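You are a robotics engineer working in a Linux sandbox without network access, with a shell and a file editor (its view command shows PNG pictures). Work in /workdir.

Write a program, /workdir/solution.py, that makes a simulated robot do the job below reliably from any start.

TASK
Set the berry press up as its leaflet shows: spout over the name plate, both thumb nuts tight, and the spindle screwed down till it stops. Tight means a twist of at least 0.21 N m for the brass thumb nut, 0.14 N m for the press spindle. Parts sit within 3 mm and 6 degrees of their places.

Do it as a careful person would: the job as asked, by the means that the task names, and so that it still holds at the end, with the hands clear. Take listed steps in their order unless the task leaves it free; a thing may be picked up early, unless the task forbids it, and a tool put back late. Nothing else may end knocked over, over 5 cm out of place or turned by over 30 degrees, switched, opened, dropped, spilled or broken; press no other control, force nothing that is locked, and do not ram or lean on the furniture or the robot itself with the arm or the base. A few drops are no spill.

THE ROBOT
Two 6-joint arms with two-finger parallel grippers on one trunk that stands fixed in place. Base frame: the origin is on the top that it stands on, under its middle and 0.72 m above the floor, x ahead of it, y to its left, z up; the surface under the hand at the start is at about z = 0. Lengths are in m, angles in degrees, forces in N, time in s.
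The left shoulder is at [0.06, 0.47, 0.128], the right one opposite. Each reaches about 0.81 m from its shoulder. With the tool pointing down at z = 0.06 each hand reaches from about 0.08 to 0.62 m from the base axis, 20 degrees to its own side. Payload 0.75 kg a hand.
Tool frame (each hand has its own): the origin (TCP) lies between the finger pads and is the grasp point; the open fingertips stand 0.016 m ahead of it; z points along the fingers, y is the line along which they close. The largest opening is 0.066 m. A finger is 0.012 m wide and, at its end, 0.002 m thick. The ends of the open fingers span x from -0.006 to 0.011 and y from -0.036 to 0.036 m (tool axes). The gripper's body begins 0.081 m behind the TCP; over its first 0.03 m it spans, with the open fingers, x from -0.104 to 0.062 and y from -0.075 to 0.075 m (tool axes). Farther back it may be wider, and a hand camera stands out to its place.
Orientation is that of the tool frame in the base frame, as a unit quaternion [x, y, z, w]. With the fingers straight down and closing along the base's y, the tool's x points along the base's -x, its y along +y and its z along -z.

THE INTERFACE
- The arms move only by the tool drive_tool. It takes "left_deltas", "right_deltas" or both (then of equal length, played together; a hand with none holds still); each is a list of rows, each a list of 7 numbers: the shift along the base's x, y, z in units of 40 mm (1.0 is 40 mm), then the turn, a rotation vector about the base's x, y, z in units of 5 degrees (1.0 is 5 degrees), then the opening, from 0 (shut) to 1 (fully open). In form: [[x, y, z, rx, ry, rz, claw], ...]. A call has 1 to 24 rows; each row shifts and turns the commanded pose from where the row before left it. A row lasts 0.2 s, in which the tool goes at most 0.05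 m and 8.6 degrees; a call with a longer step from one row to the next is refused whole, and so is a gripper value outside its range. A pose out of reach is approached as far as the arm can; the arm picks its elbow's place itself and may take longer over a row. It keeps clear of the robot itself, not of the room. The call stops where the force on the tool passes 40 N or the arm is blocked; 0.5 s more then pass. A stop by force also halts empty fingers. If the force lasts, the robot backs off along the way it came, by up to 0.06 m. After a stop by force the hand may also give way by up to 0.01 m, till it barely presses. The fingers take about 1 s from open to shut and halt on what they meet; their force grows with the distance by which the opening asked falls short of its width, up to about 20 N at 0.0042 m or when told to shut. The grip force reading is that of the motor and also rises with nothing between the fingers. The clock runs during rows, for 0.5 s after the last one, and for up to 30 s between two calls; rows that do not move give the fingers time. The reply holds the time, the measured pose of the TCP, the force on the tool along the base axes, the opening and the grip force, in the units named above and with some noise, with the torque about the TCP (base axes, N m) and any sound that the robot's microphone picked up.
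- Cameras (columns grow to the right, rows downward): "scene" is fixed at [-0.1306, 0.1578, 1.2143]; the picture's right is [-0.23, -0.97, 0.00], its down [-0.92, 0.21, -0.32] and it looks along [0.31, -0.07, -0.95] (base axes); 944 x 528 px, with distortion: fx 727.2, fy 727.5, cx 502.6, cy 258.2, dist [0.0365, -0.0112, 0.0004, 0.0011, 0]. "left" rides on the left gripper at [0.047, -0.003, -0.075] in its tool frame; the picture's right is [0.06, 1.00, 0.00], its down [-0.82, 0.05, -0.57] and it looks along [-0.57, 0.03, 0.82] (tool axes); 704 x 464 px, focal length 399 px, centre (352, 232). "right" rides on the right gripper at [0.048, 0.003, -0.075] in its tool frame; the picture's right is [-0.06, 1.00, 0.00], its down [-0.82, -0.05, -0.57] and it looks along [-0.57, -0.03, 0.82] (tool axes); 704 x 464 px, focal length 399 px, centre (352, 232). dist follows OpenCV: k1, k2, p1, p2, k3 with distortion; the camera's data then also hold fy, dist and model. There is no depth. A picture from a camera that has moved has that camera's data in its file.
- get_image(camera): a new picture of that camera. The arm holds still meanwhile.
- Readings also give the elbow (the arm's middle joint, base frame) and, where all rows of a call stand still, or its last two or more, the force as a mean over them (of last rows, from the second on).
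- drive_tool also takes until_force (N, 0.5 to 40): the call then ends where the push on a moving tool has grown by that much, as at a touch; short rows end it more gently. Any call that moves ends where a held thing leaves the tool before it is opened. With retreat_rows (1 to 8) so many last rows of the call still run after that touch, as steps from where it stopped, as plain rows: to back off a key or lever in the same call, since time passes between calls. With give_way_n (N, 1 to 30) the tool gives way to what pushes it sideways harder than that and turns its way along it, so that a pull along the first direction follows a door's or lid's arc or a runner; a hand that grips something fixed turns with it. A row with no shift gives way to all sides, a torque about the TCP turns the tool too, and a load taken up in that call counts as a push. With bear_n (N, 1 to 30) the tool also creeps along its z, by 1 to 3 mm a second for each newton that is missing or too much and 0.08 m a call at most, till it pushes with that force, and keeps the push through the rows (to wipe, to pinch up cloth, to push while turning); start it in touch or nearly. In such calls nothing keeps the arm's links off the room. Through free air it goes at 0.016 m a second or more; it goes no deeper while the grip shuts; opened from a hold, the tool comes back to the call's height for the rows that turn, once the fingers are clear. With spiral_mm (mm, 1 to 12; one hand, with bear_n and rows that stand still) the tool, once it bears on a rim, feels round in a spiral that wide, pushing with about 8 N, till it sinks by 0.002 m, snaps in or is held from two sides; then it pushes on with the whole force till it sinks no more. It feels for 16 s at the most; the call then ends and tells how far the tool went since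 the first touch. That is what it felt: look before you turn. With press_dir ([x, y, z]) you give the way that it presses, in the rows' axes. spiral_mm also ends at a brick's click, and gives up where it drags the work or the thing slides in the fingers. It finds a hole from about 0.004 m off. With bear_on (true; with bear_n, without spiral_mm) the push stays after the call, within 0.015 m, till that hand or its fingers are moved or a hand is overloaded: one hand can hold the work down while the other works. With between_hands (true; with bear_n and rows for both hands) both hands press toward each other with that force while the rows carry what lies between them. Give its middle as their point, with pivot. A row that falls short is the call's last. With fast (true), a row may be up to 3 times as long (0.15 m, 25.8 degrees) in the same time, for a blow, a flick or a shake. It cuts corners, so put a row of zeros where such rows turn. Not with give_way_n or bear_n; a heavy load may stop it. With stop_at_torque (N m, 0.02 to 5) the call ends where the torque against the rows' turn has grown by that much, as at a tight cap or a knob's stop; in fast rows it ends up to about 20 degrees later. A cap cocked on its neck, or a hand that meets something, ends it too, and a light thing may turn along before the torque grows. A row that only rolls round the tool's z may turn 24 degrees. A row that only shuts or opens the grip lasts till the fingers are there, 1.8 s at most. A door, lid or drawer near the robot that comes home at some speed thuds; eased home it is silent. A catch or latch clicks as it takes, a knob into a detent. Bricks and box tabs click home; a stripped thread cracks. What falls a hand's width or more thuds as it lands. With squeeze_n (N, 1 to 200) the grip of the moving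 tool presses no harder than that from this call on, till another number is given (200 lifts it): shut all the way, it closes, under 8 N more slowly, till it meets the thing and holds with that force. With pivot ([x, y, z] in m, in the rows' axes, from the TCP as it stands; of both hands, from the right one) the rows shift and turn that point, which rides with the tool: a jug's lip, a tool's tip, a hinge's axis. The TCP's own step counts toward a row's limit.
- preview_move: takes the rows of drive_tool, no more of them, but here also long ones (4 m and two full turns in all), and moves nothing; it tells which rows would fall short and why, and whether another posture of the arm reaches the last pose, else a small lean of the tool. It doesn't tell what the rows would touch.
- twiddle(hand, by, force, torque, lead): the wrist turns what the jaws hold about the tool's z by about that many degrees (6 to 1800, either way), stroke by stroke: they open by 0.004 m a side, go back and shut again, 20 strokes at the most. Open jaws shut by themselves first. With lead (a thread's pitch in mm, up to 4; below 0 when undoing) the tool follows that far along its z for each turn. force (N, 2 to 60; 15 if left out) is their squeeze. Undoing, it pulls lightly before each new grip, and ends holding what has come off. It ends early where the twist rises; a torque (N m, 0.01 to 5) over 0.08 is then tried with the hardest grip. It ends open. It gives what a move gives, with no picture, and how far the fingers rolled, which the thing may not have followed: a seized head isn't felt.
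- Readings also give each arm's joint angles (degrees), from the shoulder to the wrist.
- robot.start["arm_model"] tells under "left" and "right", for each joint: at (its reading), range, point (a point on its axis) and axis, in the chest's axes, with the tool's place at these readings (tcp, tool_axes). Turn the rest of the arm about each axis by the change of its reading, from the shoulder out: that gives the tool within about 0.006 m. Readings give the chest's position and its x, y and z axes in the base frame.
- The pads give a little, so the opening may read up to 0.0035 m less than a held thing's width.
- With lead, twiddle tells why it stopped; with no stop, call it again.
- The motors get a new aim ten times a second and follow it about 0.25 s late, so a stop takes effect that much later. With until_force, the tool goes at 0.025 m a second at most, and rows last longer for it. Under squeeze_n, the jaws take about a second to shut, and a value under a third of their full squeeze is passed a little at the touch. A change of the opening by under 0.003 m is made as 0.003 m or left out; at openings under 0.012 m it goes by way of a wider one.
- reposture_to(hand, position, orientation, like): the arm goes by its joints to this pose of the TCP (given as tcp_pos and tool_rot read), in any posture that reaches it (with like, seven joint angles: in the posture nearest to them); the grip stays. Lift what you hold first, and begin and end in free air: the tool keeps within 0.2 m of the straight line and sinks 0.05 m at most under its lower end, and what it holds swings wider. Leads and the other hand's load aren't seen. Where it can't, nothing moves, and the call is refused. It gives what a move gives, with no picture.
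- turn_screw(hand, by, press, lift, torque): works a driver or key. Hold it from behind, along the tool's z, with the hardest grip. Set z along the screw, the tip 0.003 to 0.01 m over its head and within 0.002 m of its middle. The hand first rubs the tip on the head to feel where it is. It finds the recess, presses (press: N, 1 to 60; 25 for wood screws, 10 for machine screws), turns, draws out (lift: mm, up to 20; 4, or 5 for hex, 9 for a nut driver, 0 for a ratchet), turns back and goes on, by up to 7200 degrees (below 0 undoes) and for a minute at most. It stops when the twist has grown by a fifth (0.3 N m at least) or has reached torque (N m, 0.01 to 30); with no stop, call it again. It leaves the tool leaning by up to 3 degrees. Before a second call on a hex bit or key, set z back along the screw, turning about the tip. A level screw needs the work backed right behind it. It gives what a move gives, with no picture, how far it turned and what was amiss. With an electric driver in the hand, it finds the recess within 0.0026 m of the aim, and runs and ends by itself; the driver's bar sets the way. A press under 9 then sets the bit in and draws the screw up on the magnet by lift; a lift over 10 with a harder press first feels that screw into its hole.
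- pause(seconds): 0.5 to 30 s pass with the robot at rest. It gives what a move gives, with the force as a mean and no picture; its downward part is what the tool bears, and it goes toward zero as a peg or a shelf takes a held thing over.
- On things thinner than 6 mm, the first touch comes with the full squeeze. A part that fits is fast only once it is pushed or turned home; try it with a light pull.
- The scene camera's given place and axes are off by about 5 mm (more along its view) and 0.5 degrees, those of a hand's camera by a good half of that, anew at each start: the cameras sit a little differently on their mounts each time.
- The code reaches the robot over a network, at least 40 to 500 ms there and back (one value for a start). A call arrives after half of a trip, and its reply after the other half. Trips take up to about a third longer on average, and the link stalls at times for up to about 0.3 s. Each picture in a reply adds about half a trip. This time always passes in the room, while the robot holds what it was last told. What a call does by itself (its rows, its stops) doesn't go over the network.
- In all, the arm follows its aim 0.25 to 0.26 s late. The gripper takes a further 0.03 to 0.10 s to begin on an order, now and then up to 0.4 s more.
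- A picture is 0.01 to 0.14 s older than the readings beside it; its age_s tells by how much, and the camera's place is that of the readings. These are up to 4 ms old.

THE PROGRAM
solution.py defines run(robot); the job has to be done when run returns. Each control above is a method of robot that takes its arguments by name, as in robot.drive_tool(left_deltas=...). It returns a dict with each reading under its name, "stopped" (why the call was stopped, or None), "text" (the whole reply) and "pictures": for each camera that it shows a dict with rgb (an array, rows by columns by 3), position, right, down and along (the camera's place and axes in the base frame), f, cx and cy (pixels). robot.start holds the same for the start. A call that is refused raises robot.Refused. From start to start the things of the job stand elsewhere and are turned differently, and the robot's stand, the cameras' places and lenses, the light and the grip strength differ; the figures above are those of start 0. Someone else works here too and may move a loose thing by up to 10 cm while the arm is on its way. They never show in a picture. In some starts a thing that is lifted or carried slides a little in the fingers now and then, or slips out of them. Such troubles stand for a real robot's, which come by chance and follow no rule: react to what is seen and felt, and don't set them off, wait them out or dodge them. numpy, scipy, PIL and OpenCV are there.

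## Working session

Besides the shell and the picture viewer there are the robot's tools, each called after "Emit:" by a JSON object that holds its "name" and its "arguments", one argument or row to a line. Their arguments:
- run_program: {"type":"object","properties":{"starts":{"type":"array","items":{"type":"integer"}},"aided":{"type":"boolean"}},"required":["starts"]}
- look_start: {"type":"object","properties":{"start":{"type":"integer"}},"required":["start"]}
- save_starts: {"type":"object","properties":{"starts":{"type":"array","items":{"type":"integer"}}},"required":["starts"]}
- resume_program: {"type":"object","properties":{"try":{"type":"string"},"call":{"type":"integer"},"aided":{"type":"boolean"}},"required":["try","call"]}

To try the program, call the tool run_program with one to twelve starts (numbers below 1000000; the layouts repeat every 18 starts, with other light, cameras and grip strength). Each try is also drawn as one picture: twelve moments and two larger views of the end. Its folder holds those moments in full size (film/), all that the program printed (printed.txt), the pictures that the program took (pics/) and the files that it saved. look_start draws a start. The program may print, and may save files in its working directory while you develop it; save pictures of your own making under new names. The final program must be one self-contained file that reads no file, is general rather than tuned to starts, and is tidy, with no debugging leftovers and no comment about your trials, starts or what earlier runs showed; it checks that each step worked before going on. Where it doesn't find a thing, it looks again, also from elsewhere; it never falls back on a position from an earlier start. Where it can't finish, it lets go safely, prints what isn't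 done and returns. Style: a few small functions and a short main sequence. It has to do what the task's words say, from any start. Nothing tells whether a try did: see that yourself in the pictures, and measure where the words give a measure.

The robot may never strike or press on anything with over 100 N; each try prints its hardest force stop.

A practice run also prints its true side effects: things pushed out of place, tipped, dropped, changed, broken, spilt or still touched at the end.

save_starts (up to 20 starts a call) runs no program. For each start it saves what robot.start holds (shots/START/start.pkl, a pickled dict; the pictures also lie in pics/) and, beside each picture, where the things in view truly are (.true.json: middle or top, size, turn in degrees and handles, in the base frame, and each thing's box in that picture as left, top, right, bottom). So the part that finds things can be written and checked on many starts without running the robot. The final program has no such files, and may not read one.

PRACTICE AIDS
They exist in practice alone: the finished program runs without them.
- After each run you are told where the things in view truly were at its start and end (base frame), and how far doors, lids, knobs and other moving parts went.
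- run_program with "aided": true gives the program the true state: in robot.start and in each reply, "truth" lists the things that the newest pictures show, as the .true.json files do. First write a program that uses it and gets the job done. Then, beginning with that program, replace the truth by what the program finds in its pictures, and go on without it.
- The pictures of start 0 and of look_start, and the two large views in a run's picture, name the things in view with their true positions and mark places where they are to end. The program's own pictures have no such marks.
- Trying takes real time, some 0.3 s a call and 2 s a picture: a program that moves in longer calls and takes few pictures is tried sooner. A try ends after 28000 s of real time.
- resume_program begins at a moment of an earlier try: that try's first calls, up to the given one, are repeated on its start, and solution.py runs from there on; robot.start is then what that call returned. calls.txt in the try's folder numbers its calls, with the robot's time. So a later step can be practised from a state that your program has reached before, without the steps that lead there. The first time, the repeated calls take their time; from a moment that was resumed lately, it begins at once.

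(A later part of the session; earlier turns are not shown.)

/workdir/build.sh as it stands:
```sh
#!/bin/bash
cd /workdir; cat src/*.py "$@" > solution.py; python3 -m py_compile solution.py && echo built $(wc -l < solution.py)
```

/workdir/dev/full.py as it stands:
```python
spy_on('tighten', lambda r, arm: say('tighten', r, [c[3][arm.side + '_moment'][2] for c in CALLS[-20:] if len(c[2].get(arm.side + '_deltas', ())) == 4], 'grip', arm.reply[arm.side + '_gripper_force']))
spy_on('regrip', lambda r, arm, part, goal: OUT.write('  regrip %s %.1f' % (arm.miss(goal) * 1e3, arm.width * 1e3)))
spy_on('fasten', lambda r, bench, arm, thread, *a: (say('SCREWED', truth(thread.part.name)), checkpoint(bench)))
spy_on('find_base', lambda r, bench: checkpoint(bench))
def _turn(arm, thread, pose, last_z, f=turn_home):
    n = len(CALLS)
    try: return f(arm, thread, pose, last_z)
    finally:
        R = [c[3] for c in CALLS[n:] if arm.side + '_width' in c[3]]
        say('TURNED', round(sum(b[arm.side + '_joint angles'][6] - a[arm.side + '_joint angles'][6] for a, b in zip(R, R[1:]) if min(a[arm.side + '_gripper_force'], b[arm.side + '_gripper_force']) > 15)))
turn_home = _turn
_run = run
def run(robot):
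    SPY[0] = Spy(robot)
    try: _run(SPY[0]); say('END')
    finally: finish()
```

View /workdir/tmp/m.png

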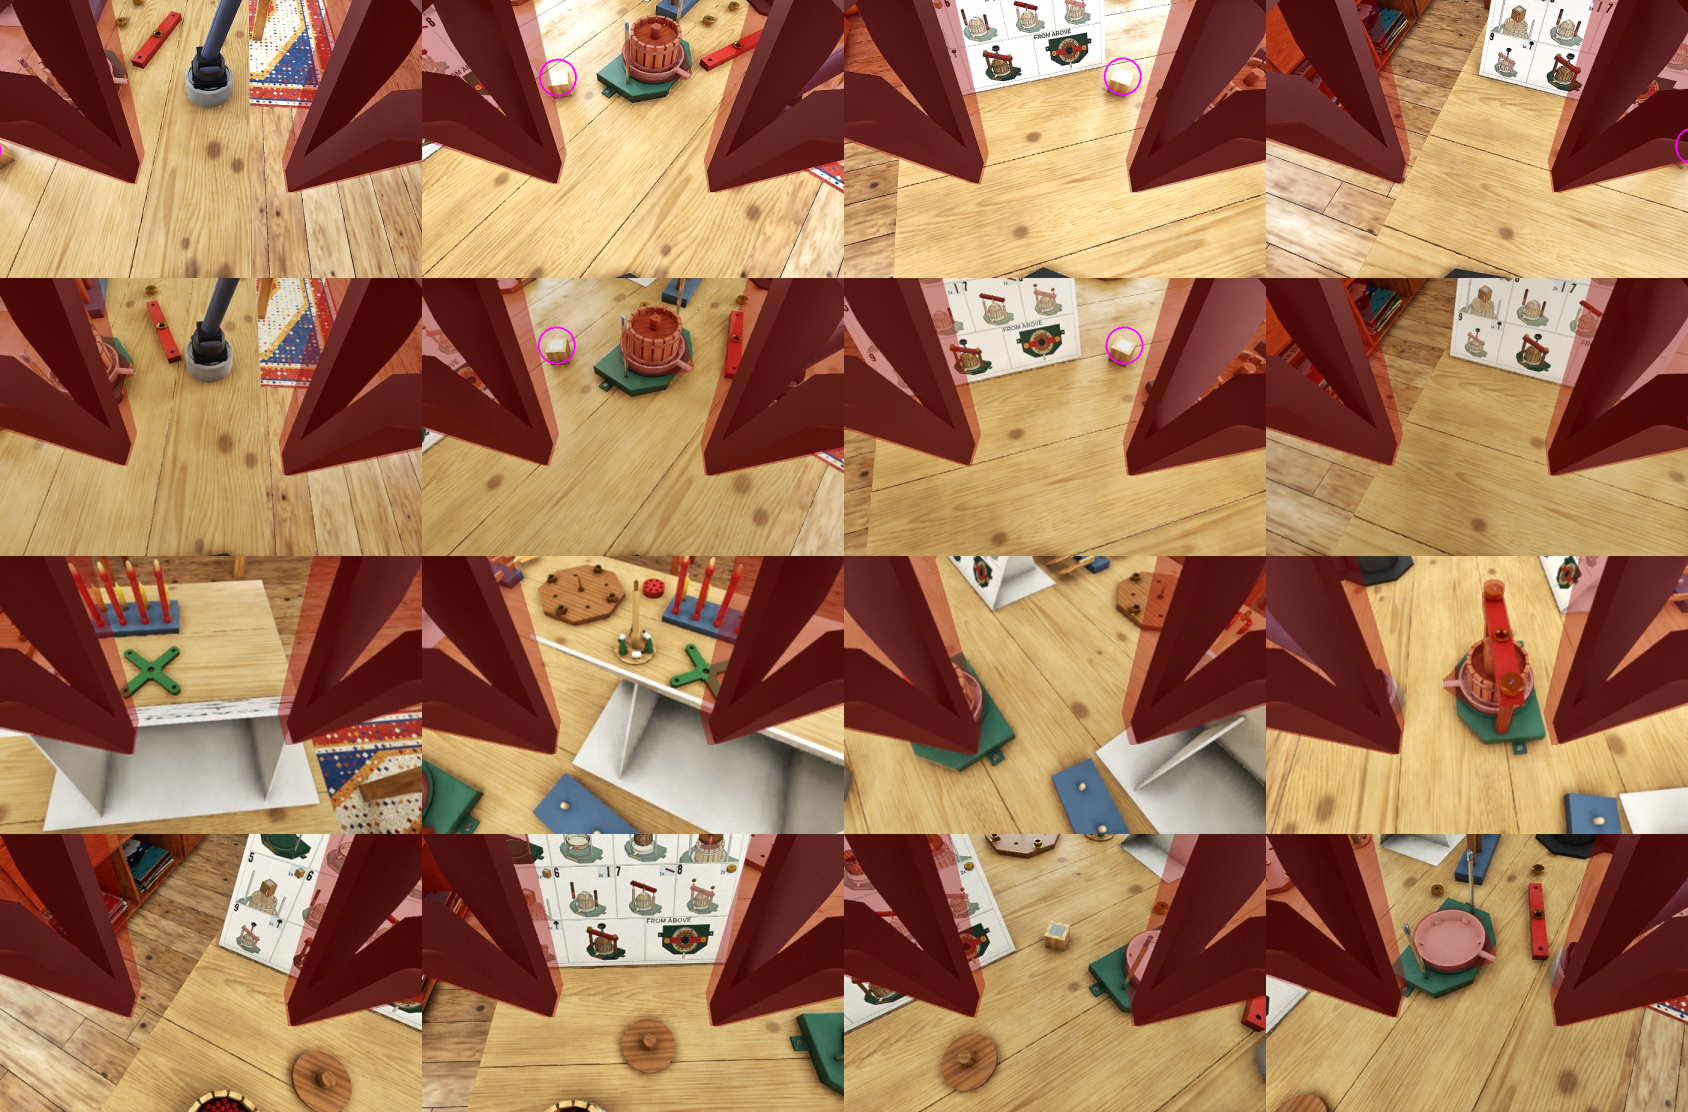

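```bash
cd /workdir && ./build.sh dev/dev.py dev/full.py; rm -rf src_066; cp -r src src_066
```

```text
built 1500
```

Emit:
{"name": "run_program", "arguments": {
  "starts": [119,120,121,122,123,124,125,126,127,128,129,130]
}}

```text
start 119: the program ran to its end; ended at 1717 s after 995 calls; force stops 0; side effects: none; picture: runs/066_start119/film.png
truly, at the start (base frame, m): juice pan middle [0.192, 0.155, 0.013], turned -97.0 degrees; slatted press drum middle [0.279, 0.376, 0.038], turned -113.0 degrees; pressing plate middle [0.395, 0.247, 0.018], turned -86.0 degrees; pressure block middle [0.36, 0.131, 0.02], turned -112.0 degrees; red yoke middle [0.083, -0.216, 0.012], turned -80.0 degrees; oak column middle [0.305, -0.301, 0.082], turned -110.0 degrees; oak column middle [0.284, -0.358, 0.082], turned -110.0 degrees; press spindle middle [0.255, -0.438, 0.047], turned -110.0 degrees; brass thumb nut middle [0.208, -0.27, 0.008], turned -65.0 degrees; brass thumb nut middle [0.184, -0.335, 0.008], turned -72.0 degrees; spindle holder middle [0.279, -0.372, 0.023], turned -110.0 degrees; press leaflet middle [0.619, 0.306, 0.133], turned -101.0 degrees; carousel leaflet middle [0.435, -0.514, 0.133], turned 79.0 degrees; sheep turntable middle [0.654, -0.334, 0.084], turned 79.0 degrees
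truly, at the end (base frame, m): juice pan middle [0.237, -0.044, 0.037], turned -102.0 degrees; slatted press drum middle [0.253, -0.049, 0.066], turned 167.0 degrees; pressing plate middle [0.253, -0.05, 0.096], turned -112.0 degrees; pressure block middle [0.253, -0.05, 0.11], turned -101.0 degrees; red yoke middle [0.253, -0.049, 0.148], turned -102.0 degrees; oak column middle [0.27, 0.037, 0.08], turned -61.0 degrees; oak column middle [0.236, -0.134, 0.08], turned -76.0 degrees; press spindle middle [0.253, -0.049, 0.174], turned -98.0 degrees; brass thumb nut middle [0.236, -0.135, 0.162], turned 12.0 degrees; brass thumb nut middle [0.271, 0.038, 0.162], turned -18.0 degrees; spindle holder middle [0.279, -0.371, 0.023], turned -110.0 degrees; carousel leaflet middle [0.435, -0.514, 0.133], turned 79.0 degrees

start 120: the program ran to its end; ended at 1471 s after 953 calls; force stops 0; side effects: none; picture: runs/066_start120/film.png
truly, at the start (base frame, m): juice pan middle [0.107, 0.227, 0.013], turned -105.0 degrees; slatted press drum middle [0.234, 0.434, 0.038], turned -72.0 degrees; pressing plate middle [0.372, 0.339, 0.018], turned -87.0 degrees; pressure block middle [0.37, 0.22, 0.02], turned -45.0 degrees; red yoke middle [0.121, -0.177, 0.012], turned -94.0 degrees; oak column middle [0.366, -0.192, 0.082], turned -86.0 degrees; oak column middle [0.37, -0.252, 0.082], turned -86.0 degrees; press spindle middle [0.377, -0.337, 0.047], turned -86.0 degrees; brass thumb nut middle [0.296, -0.234, 0.008], turned -72.0 degrees; brass thumb nut middle [0.28, -0.178, 0.008], turned -72.0 degrees; spindle holder middle [0.371, -0.267, 0.023], turned -86.0 degrees; carousel leaflet middle [0.535, -0.402, 0.133], turned 92.0 degrees
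truly, at the end (base frame, m): juice pan middle [0.237, 0.011, 0.037], turned -89.0 degrees; slatted press drum middle [0.253, 0.009, 0.066], turned -160.0 degrees; pressing plate middle [0.253, 0.01, 0.096], turned -88.0 degrees; pressure block middle [0.253, 0.01, 0.11], turned 2.0 degrees; red yoke middle [0.251, 0.01, 0.148], turned -88.0 degrees; oak column middle [0.249, 0.099, 0.08], turned -24.0 degrees; oak column middle [0.255, -0.078, 0.08], turned -54.0 degrees; press spindle middle [0.251, 0.01, 0.174], turned -44.0 degrees; brass thumb nut middle [0.25, 0.098, 0.162], turned -5.0 degrees; brass thumb nut middle [0.255, -0.078, 0.162], turned 29.0 degrees; spindle holder middle [0.37, -0.267, 0.023], turned -86.0 degrees

start 121: the program ran to its end; ended at 1612 s after 953 calls; force stops 0; side effects: none; picture: runs/066_start121/film.png
truly, at the start (base frame, m): juice pan middle [0.258, 0.221, 0.013], turned -75.0 degrees; slatted press drum middle [0.275, 0.453, 0.038], turned -97.0 degrees; pressing plate middle [0.413, 0.379, 0.018], turned -117.0 degrees; pressure block middle [0.407, 0.13, 0.02], turned -95.0 degrees; red yoke middle [0.153, -0.245, 0.012], turned -110.0 degrees; oak column middle [0.337, -0.246, 0.082], turned -96.0 degrees; oak column middle [0.33, -0.306, 0.082], turned -96.0 degrees; press spindle middle [0.321, -0.39, 0.047], turned -96.0 degrees; brass thumb nut middle [0.207, -0.107, 0.008], turned -104.0 degrees; brass thumb nut middle [0.244, -0.263, 0.008], turned -127.0 degrees; spindle holder middle [0.328, -0.321, 0.023], turned -96.0 degrees; carousel leaflet middle [0.488, -0.427, 0.133], turned 84.0 degrees
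truly, at the end (base frame, m): juice pan middle [0.251, 0.023, 0.037], turned -97.0 degrees; slatted press drum middle [0.267, 0.022, 0.066], turned -165.0 degrees; pressing plate middle [0.267, 0.021, 0.096], turned -155.0 degrees; pressure block middle [0.267, 0.022, 0.11], turned -96.0 degrees; red yoke middle [0.265, 0.02, 0.148], turned -96.0 degrees; oak column middle [0.275, 0.109, 0.08], turned -27.0 degrees; oak column middle [0.256, -0.066, 0.08], turned -58.0 degrees; press spindle middle [0.265, 0.02, 0.174], turned -52.0 degrees; brass thumb nut middle [0.256, -0.066, 0.162], turned -70.0 degrees; brass thumb nut middle [0.276, 0.108, 0.162], turned -68.0 degrees; spindle holder middle [0.328, -0.322, 0.023], turned -96.0 degrees

start 122: the program ran to its end; ended at 1740 s after 969 calls; force stops 0; side effects: none; picture: runs/066_start122/film.png
truly, at the start (base frame, m): juice pan middle [0.209, 0.195, 0.013], turned -94.0 degrees; slatted press drum middle [0.29, 0.416, 0.038], turned -115.0 degrees; pressing plate middle [0.377, 0.361, 0.018], turned -104.0 degrees; pressure block middle [0.343, 0.258, 0.02], turned -96.0 degrees; red yoke middle [0.193, -0.24, 0.012], turned -75.0 degrees; oak column middle [0.38, -0.222, 0.082], turned -98.0 degrees; oak column middle [0.371, -0.282, 0.082], turned -98.0 degrees; press spindle middle [0.359, -0.366, 0.047], turned -98.0 degrees; brass thumb nut middle [0.285, -0.199, 0.008], turned -92.0 degrees; brass thumb nut middle [0.276, -0.329, 0.008], turned -91.0 degrees; spindle holder middle [0.369, -0.297, 0.023], turned -98.0 degrees; carousel leaflet middle [0.534, -0.405, 0.133], turned 90.0 degrees
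truly, at the end (base frame, m): juice pan middle [0.245, 0.017, 0.037], turned -91.0 degrees; slatted press drum middle [0.263, 0.015, 0.066], turned 163.0 degrees; pressing plate middle [0.263, 0.016, 0.096], turned -119.0 degrees; pressure block middle [0.263, 0.015, 0.11], turned -90.0 degrees; red yoke middle [0.262, 0.015, 0.148], turned -90.0 degrees; oak column middle [0.262, -0.072, 0.08], turned -68.0 degrees; oak column middle [0.262, 0.104, 0.08], turned -128.0 degrees; press spindle middle [0.262, 0.015, 0.174], turned -90.0 degrees; brass thumb nut middle [0.262, -0.073, 0.162], turned -35.0 degrees; brass thumb nut middle [0.262, 0.103, 0.162], turned -13.0 degrees; spindle holder middle [0.368, -0.297, 0.023], turned -99.0 degrees

start 123: the program ran to its end; ended at 1855 s after 944 calls; force stops 0; side effects: none; picture: runs/066_start123/film.png
truly, at the start (base frame, m): juice pan middle [0.125, 0.211, 0.013], turned -128.0 degrees; slatted press drum middle [0.277, 0.366, 0.038], turned -110.0 degrees; pressing plate middle [0.377, 0.256, 0.018], turned -105.0 degrees; pressure block middle [0.396, 0.085, 0.02], turned -89.0 degrees; red yoke middle [0.006, -0.25, 0.012], turned -108.0 degrees; oak column middle [0.26, -0.241, 0.082], turned -116.0 degrees; oak column middle [0.234, -0.295, 0.082], turned -116.0 degrees; press spindle middle [0.197, -0.371, 0.047], turned -116.0 degrees; brass thumb nut middle [0.142, -0.176, 0.008], turned -66.0 degrees; brass thumb nut middle [0.113, -0.291, 0.008], turned -105.0 degrees; spindle holder middle [0.227, -0.308, 0.023], turned -116.0 degrees; press leaflet middle [0.563, 0.322, 0.133], turned -103.0 degrees; carousel leaflet middle [0.362, -0.494, 0.133], turned 77.0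 degrees; sheep turntable middle [0.585, -0.318, 0.084], turned 77.0 degrees
truly, at the end (base frame, m): juice pan middle [0.175, -0.021, 0.037], turned -103.0 degrees; slatted press drum middle [0.188, -0.025, 0.066], turned -131.0 degrees; pressing plate middle [0.189, -0.024, 0.096], turned -118.0 degrees; pressure block middle [0.188, -0.024, 0.11], turned -102.0 degrees; red yoke middle [0.189, -0.025, 0.148], turned -103.0 degrees; oak column middle [0.208, 0.061, 0.08], turned 49.0 degrees; oak column middle [0.17, -0.111, 0.08], turned -81.0 degrees; press spindle middle [0.189, -0.025, 0.174], turned -117.0 degrees; brass thumb nut middle [0.209, 0.061, 0.162], turned -15.0 degrees; brass thumb nut middle [0.17, -0.11, 0.162], turned -106.0 degrees; spindle holder middle [0.227, -0.309, 0.023], turned -116.0 degrees; carousel leaflet middle [0.362, -0.494, 0.133], turned 77.0 degrees

start 124: the program ran to its end; ended at 1596 s after 954 calls; force stops 0; side effects: none; picture: runs/066_start124/film.png
truly, at the start (base frame, m): juice pan middle [0.151, 0.215, 0.013], turned -130.0 degrees; slatted press drum middle [0.299, 0.382, 0.038], turned -85.0 degrees; pressing plate middle [0.406, 0.25, 0.018], turned -100.0 degrees; pressure block middle [0.403, 0.166, 0.02], turned -101.0 degrees; red yoke middle [0.062, -0.202, 0.012], turned -86.0 degrees; oak column middle [0.301, -0.254, 0.082], turned -103.0 degrees; oak column middle [0.288, -0.313, 0.082], turned -103.0 degrees; press spindle middle [0.269, -0.396, 0.047], turned -103.0 degrees; brass thumb nut middle [0.211, -0.21, 0.008], turned -85.0 degrees; brass thumb nut middle [0.16, -0.219, 0.008], turned -96.0 degrees; press leaflet middle [0.58, 0.338, 0.133],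 turned -98.0 degrees; spindle holder middle [0.284, -0.327, 0.023], turned -103.0 degrees; carousel leaflet middle [0.442, -0.491, 0.133], turned 82.0 degrees; sheep turntable middle [0.651, -0.299, 0.084], turned 82.0 degrees
truly, at the end (base frame, m): juice pan middle [0.218, -0.034, 0.037], turned -99.0 degrees; slatted press drum middle [0.235, -0.035, 0.066], turned -148.0 degrees; pressing plate middle [0.235, -0.035, 0.096], turned -81.0 degrees; pressure block middle [0.234, -0.034, 0.11], turned -98.0 degrees; red yoke middle [0.234, -0.037, 0.148], turned -98.0 degrees; oak column middle [0.247, 0.051, 0.08], turned -128.0 degrees; oak column middle [0.222, -0.122, 0.08], turned -68.0 degrees; press spindle middle [0.234, -0.037, 0.174], turned -95.0 degrees; brass thumb nut middle [0.221, -0.123, 0.162], turned -44.0 degrees; brass thumb nut middle [0.247, 0.051, 0.162], turned -10.0 degrees; spindle holder middle [0.284, -0.327, 0.023], turned -103.0 degrees; carousel leaflet middle [0.442, -0.491, 0.133], turned 82.0 degrees

start 125: the program ran to its end; ended at 1756 s after 1006 calls; force stops 0; side effects: none; picture: runs/066_start125/film.png
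truly, at the start (base frame, m): juice pan middle [0.219, 0.176, 0.013], turned -87.0 degrees; slatted press drum middle [0.213, 0.399, 0.038], turned -94.0 degrees; pressing plate middle [0.364, 0.321, 0.018], turned -116.0 degrees; pressure block middle [0.367, 0.072, 0.02], turned -120.0 degrees; red yoke middle [0.061, -0.185, 0.012], turned -128.0 degrees; oak column middle [0.315, -0.28, 0.082], turned -88.0 degrees; oak column middle [0.317, -0.34, 0.082], turned -88.0 degrees; press spindle middle [0.321, -0.425, 0.047], turned -88.0 degrees; brass thumb nut middle [0.326, -0.185, 0.008], turned -122.0 degrees; brass thumb nut middle [0.208, -0.259, 0.008], turned -106.0 degrees; carousel leaflet middle [0.496, -0.456, 0.133], turned 86.0 degrees; spindle holder middle [0.318, -0.355, 0.023], turned -88.0 degrees; green cross middle [0.679, -0.409, 0.006], turned 131.0 degrees
truly, at the end (base frame, m): juice pan middle [0.241, -0.016, 0.037], turned -95.0 degrees; slatted press drum middle [0.256, -0.018, 0.066], turned -146.0 degrees; pressing plate middle [0.256, -0.017, 0.096], turned -134.0 degrees; pressure block middle [0.255, -0.017, 0.11], turned -94.0 degrees; red yoke middle [0.256, -0.018, 0.148], turned -94.0 degrees; oak column middle [0.262, 0.07, 0.08], turned -30.0 degrees; oak column middle [0.25, -0.105, 0.08], turned -2.0 degrees; press spindle middle [0.256, -0.018, 0.174], turned -51.0 degrees; brass thumb nut middle [0.262, 0.07, 0.162], turned -174.0 degrees; brass thumb nut middle [0.25, -0.106, 0.162], turned -67.0 degrees; spindle holder middle [0.317, -0.354, 0.023], turned -88.0 degrees

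start 126: the program ran to its end; ended at 1555 s after 982 calls; force stops 0; side effects: none; picture: runs/066_start126/film.png
truly, at the start (base frame, m): juice pan middle [0.17, 0.199, 0.013], turned -102.0 degrees; slatted press drum middle [0.213, 0.406, 0.038], turned -96.0 degrees; pressing plate middle [0.386, 0.297, 0.018], turned -108.0 degrees; pressure block middle [0.355, 0.16, 0.02], turned -90.0 degrees; red yoke middle [0.181, -0.3, 0.012], turned -96.0 degrees; oak column middle [0.325, -0.305, 0.082], turned -99.0 degrees; oak column middle [0.316, -0.365, 0.082], turned -99.0 degrees; press spindle middle [0.303, -0.449, 0.047], turned -99.0 degrees; brass thumb nut middle [0.274, -0.213, 0.008], turned -94.0 degrees; brass thumb nut middle [0.369, -0.23, 0.008], turned -120.0 degrees; carousel leaflet middle [0.485, -0.46, 0.133], turned 85.0 degrees; spindle holder middle [0.314, -0.38, 0.023], turned -99.0 degrees; press leaflet middle [0.572, 0.376, 0.133], turned -95.0 degrees
truly, at the end (base frame, m): juice pan middle [0.233, -0.016, 0.037], turned -96.0 degrees; slatted press drum middle [0.249, -0.019, 0.066], turned -144.0 degrees; pressing plate middle [0.249, -0.019, 0.096], turned -129.0 degrees; pressure block middle [0.249, -0.018, 0.11], turned -4.0 degrees; red yoke middle [0.25, -0.02, 0.148], turned -95.0 degrees; oak column middle [0.242, -0.107, 0.08], turned -60.0 degrees; oak column middle [0.257, 0.068, 0.08], turned -104.0 degrees; press spindle middle [0.25, -0.02, 0.174], turned -50.0 degrees; brass thumb nut middle [0.257, 0.069, 0.162], turned -129.0 degrees; brass thumb nut middle [0.242, -0.106, 0.162], turned -73.0 degrees; spindle holder middle [0.314, -0.38, 0.023], turned -99.0 degrees

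start 127: the program ran to its end; ended at 1714 s after 1124 calls; force stops 0; side effects: none; picture: runs/066_start127/film.png
truly, at the start (base frame, m): juice pan middle [0.144, 0.212, 0.013], turned -98.0 degrees; slatted press drum middle [0.252, 0.371, 0.038], turned -83.0 degrees; pressing plate middle [0.357, 0.347, 0.018], turned -117.0 degrees; pressure block middle [0.385, 0.245, 0.02], turned -47.0 degrees; red yoke middle [0.182, -0.282, 0.012], turned -66.0 degrees; oak column middle [0.406, -0.228, 0.082], turned -91.0 degrees; oak column middle [0.404, -0.288, 0.082], turned -91.0 degrees; press spindle middle [0.403, -0.373, 0.047], turned -91.0 degrees; brass thumb nut middle [0.393, -0.126, 0.008], turned -78.0 degrees; brass thumb nut middle [0.309, -0.164, 0.008], turned -92.0 degrees; spindle holder middle [0.404, -0.303, 0.023], turned -91.0 degrees; carousel leaflet middle [0.586, -0.371, 0.133], turned 97.0 degrees
truly, at the end (base frame, m): juice pan middle [0.251, 0.013, 0.037], turned -84.0 degrees; slatted press drum middle [0.267, 0.014, 0.066], turned -156.0 degrees; pressing plate middle [0.266, 0.013, 0.096], turned -124.0 degrees; pressure block middle [0.265, 0.013, 0.11], turned -83.0 degrees; red yoke middle [0.266, 0.013, 0.148], turned -83.0 degrees; oak column middle [0.277, -0.073, 0.08], turned -53.0 degrees; oak column middle [0.255, 0.102, 0.08], turned -109.0 degrees; press spindle middle [0.266, 0.013, 0.174], turned -53.0 degrees; brass thumb nut middle [0.277, -0.073, 0.161], turned -111.0 degrees; brass thumb nut middle [0.256, 0.101, 0.162], turned -119.0 degrees; spindle holder middle [0.405, -0.303, 0.023], turned -91.0 degrees

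start 128: the program ran to its end; ended at 1609 s after 995 calls; force stops 0; side effects: none; picture: runs/066_start128/film.png
truly, at the start (base frame, m): juice pan middle [0.177, 0.124, 0.013], turned -126.0 degrees; slatted press drum middle [0.302, 0.39, 0.038], turned -73.0 degrees; pressing plate middle [0.444, 0.274, 0.018], turned -105.0 degrees; pressure block middle [0.413, 0.131, 0.02], turned -51.0 degrees; red yoke middle [0.113, -0.181, 0.012], turned -118.0 degrees; oak column middle [0.32, -0.255, 0.082], turned -97.0 degrees; oak column middle [0.313, -0.315, 0.082], turned -97.0 degrees; press spindle middle [0.303, -0.399, 0.047], turned -97.0 degrees; brass thumb nut middle [0.214, -0.257, 0.008], turned -72.0 degrees; brass thumb nut middle [0.174, -0.354, 0.008], turned -91.0 degrees; spindle holder middle [0.311, -0.33, 0.023], turned -97.0 degrees; carousel leaflet middle [0.463, -0.487, 0.133], turned 80.0 degrees
truly, at the end (base frame, m): juice pan middle [0.252, -0.024, 0.037], turned -101.0 degrees; slatted press drum middle [0.268, -0.028, 0.066], turned -122.0 degrees; pressing plate middle [0.268, -0.027, 0.096], turned -115.0 degrees; pressure block middle [0.268, -0.027, 0.11], turned -10.0 degrees; red yoke middle [0.267, -0.027, 0.148], turned -100.0 degrees; oak column middle [0.284, 0.06, 0.08], turned -49.0 degrees; oak column middle [0.252, -0.113, 0.08], turned -3.0 degrees; press spindle middle [0.267, -0.027, 0.174], turned -115.0 degrees; brass thumb nut middle [0.253, -0.113, 0.162], turned -46.0 degrees; brass thumb nut middle [0.283, 0.06, 0.162], turned 73.0 degrees; spindle holder middle [0.311, -0.329, 0.023], turned -97.0 degrees

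start 129: the program ran to its end; ended at 1779 s after 1100 calls; force stops 0; side effects: none; picture: runs/066_start129/film.png
truly, at the start (base frame, m): juice pan middle [0.131, 0.238, 0.013], turned -80.0 degrees; slatted press drum middle [0.228, 0.396, 0.038], turned -100.0 degrees; pressing plate middle [0.37, 0.37, 0.018], turned -100.0 degrees; pressure block middle [0.326, 0.144, 0.02], turned -109.0 degrees; red yoke middle [0.119, -0.186, 0.012], turned -95.0 degrees; oak column middle [0.32, -0.279, 0.082], turned -85.0 degrees; oak column middle [0.325, -0.339, 0.082], turned -85.0 degrees; press spindle middle [0.332, -0.424, 0.047], turned -85.0 degrees; brass thumb nut middle [0.266, -0.16, 0.008], turned -116.0 degrees; brass thumb nut middle [0.204, -0.233, 0.008], turned -59.0 degrees; spindle holder middle [0.327, -0.354, 0.023], turned -85.0 degrees; press leaflet middle [0.533, 0.404, 0.133], turned -92.0 degrees; carousel leaflet middle [0.489, -0.429, 0.133], turned 88.0 degrees
truly, at the end (base frame, m): juice pan middle [0.22, 0.003, 0.037], turned -95.0 degrees; slatted press drum middle [0.235, 0.0, 0.066], turned -162.0 degrees; pressing plate middle [0.233, 0.001, 0.096], turned -118.0 degrees; pressure block middle [0.234, 0.0, 0.11], turned -2.0 degrees; red yoke middle [0.234, 0.0, 0.148], turned -92.0 degrees; oak column middle [0.23, -0.087, 0.08], turned -42.0 degrees; oak column middle [0.238, 0.089, 0.08], turned -115.0 degrees; press spindle middle [0.234, 0.0, 0.174], turned -62.0 degrees; brass thumb nut middle [0.237, 0.089, 0.162], turned -105.0 degrees; brass thumb nut middle [0.231, -0.087, 0.162], turned -39.0 degrees; spindle holder middle [0.326, -0.354, 0.023], turned -85.0 degrees

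start 130: the program ran to its end; ended at 1612 s after 928 calls; force stops 0; side effects: none; picture: runs/066_start130/film.png
truly, at the start (base frame, m): juice pan middle [0.14, 0.194, 0.013], turned -85.0 degrees; slatted press drum middle [0.307, 0.401, 0.038], turned -80.0 degrees; pressing plate middle [0.433, 0.288, 0.018], turned -109.0 degrees; pressure block middle [0.333, 0.16, 0.02], turned -61.0 degrees; red yoke middle [0.126, -0.149, 0.012], turned -94.0 degrees; oak column middle [0.298, -0.278, 0.082], turned -101.0 degrees; oak column middle [0.286, -0.337, 0.082], turned -101.0 degrees; press spindle middle [0.269, -0.42, 0.047], turned -101.0 degrees; brass thumb nut middle [0.294, -0.192, 0.008], turned -64.0 degrees; brass thumb nut middle [0.176, -0.289, 0.008], turned -94.0 degrees; spindle holder middle [0.283, -0.352, 0.023], turned -101.0 degrees; carousel leaflet middle [0.425, -0.47, 0.133], turned 78.0 degrees; press leaflet middle [0.605, 0.307, 0.133], turned -102.0 degrees; sheep turntable middle [0.645, -0.291, 0.084], turned 78.0 degrees
truly, at the end (base frame, m): juice pan middle [0.23, -0.001, 0.037], turned -102.0 degrees; slatted press drum middle [0.246, -0.003, 0.066], turned -148.0 degrees; pressing plate middle [0.246, -0.003, 0.096], turned -106.0 degrees; pressure block middle [0.246, -0.002, 0.11], turned -12.0 degrees; red yoke middle [0.245, -0.004, 0.148], turned -102.0 degrees; oak column middle [0.264, 0.083, 0.08], turned -8.0 degrees; oak column middle [0.227, -0.09, 0.08], turned -8.0 degrees; press spindle middle [0.245, -0.004, 0.174], turned -117.0 degrees; brass thumb nut middle [0.228, -0.089, 0.162], turned -49.0 degrees; brass thumb nut middle [0.264, 0.083, 0.162], turned -45.0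 degrees; spindle holder middle [0.283, -0.352, 0.023], turned -101.0 degrees; carousel leaflet middle [0.425, -0.47, 0.133], turned 78.0 degrees
```

```bash
cd /workdir && wc -l src/*.py && cat build.sh
```

```text
   92 src/a_geom.py
  200 src/b_arm.py
  138 src/c_vision.py
  199 src/d_parts.py
  208 src/e_find.py
   94 src/f_plan.py
  457 src/g_task.py
 1388 total
#!/bin/bash
cd /workdir; cat src/*.py "$@" > solution.py; python3 -m py_compile solution.py && echo built $(wc -l < solution.py)
```

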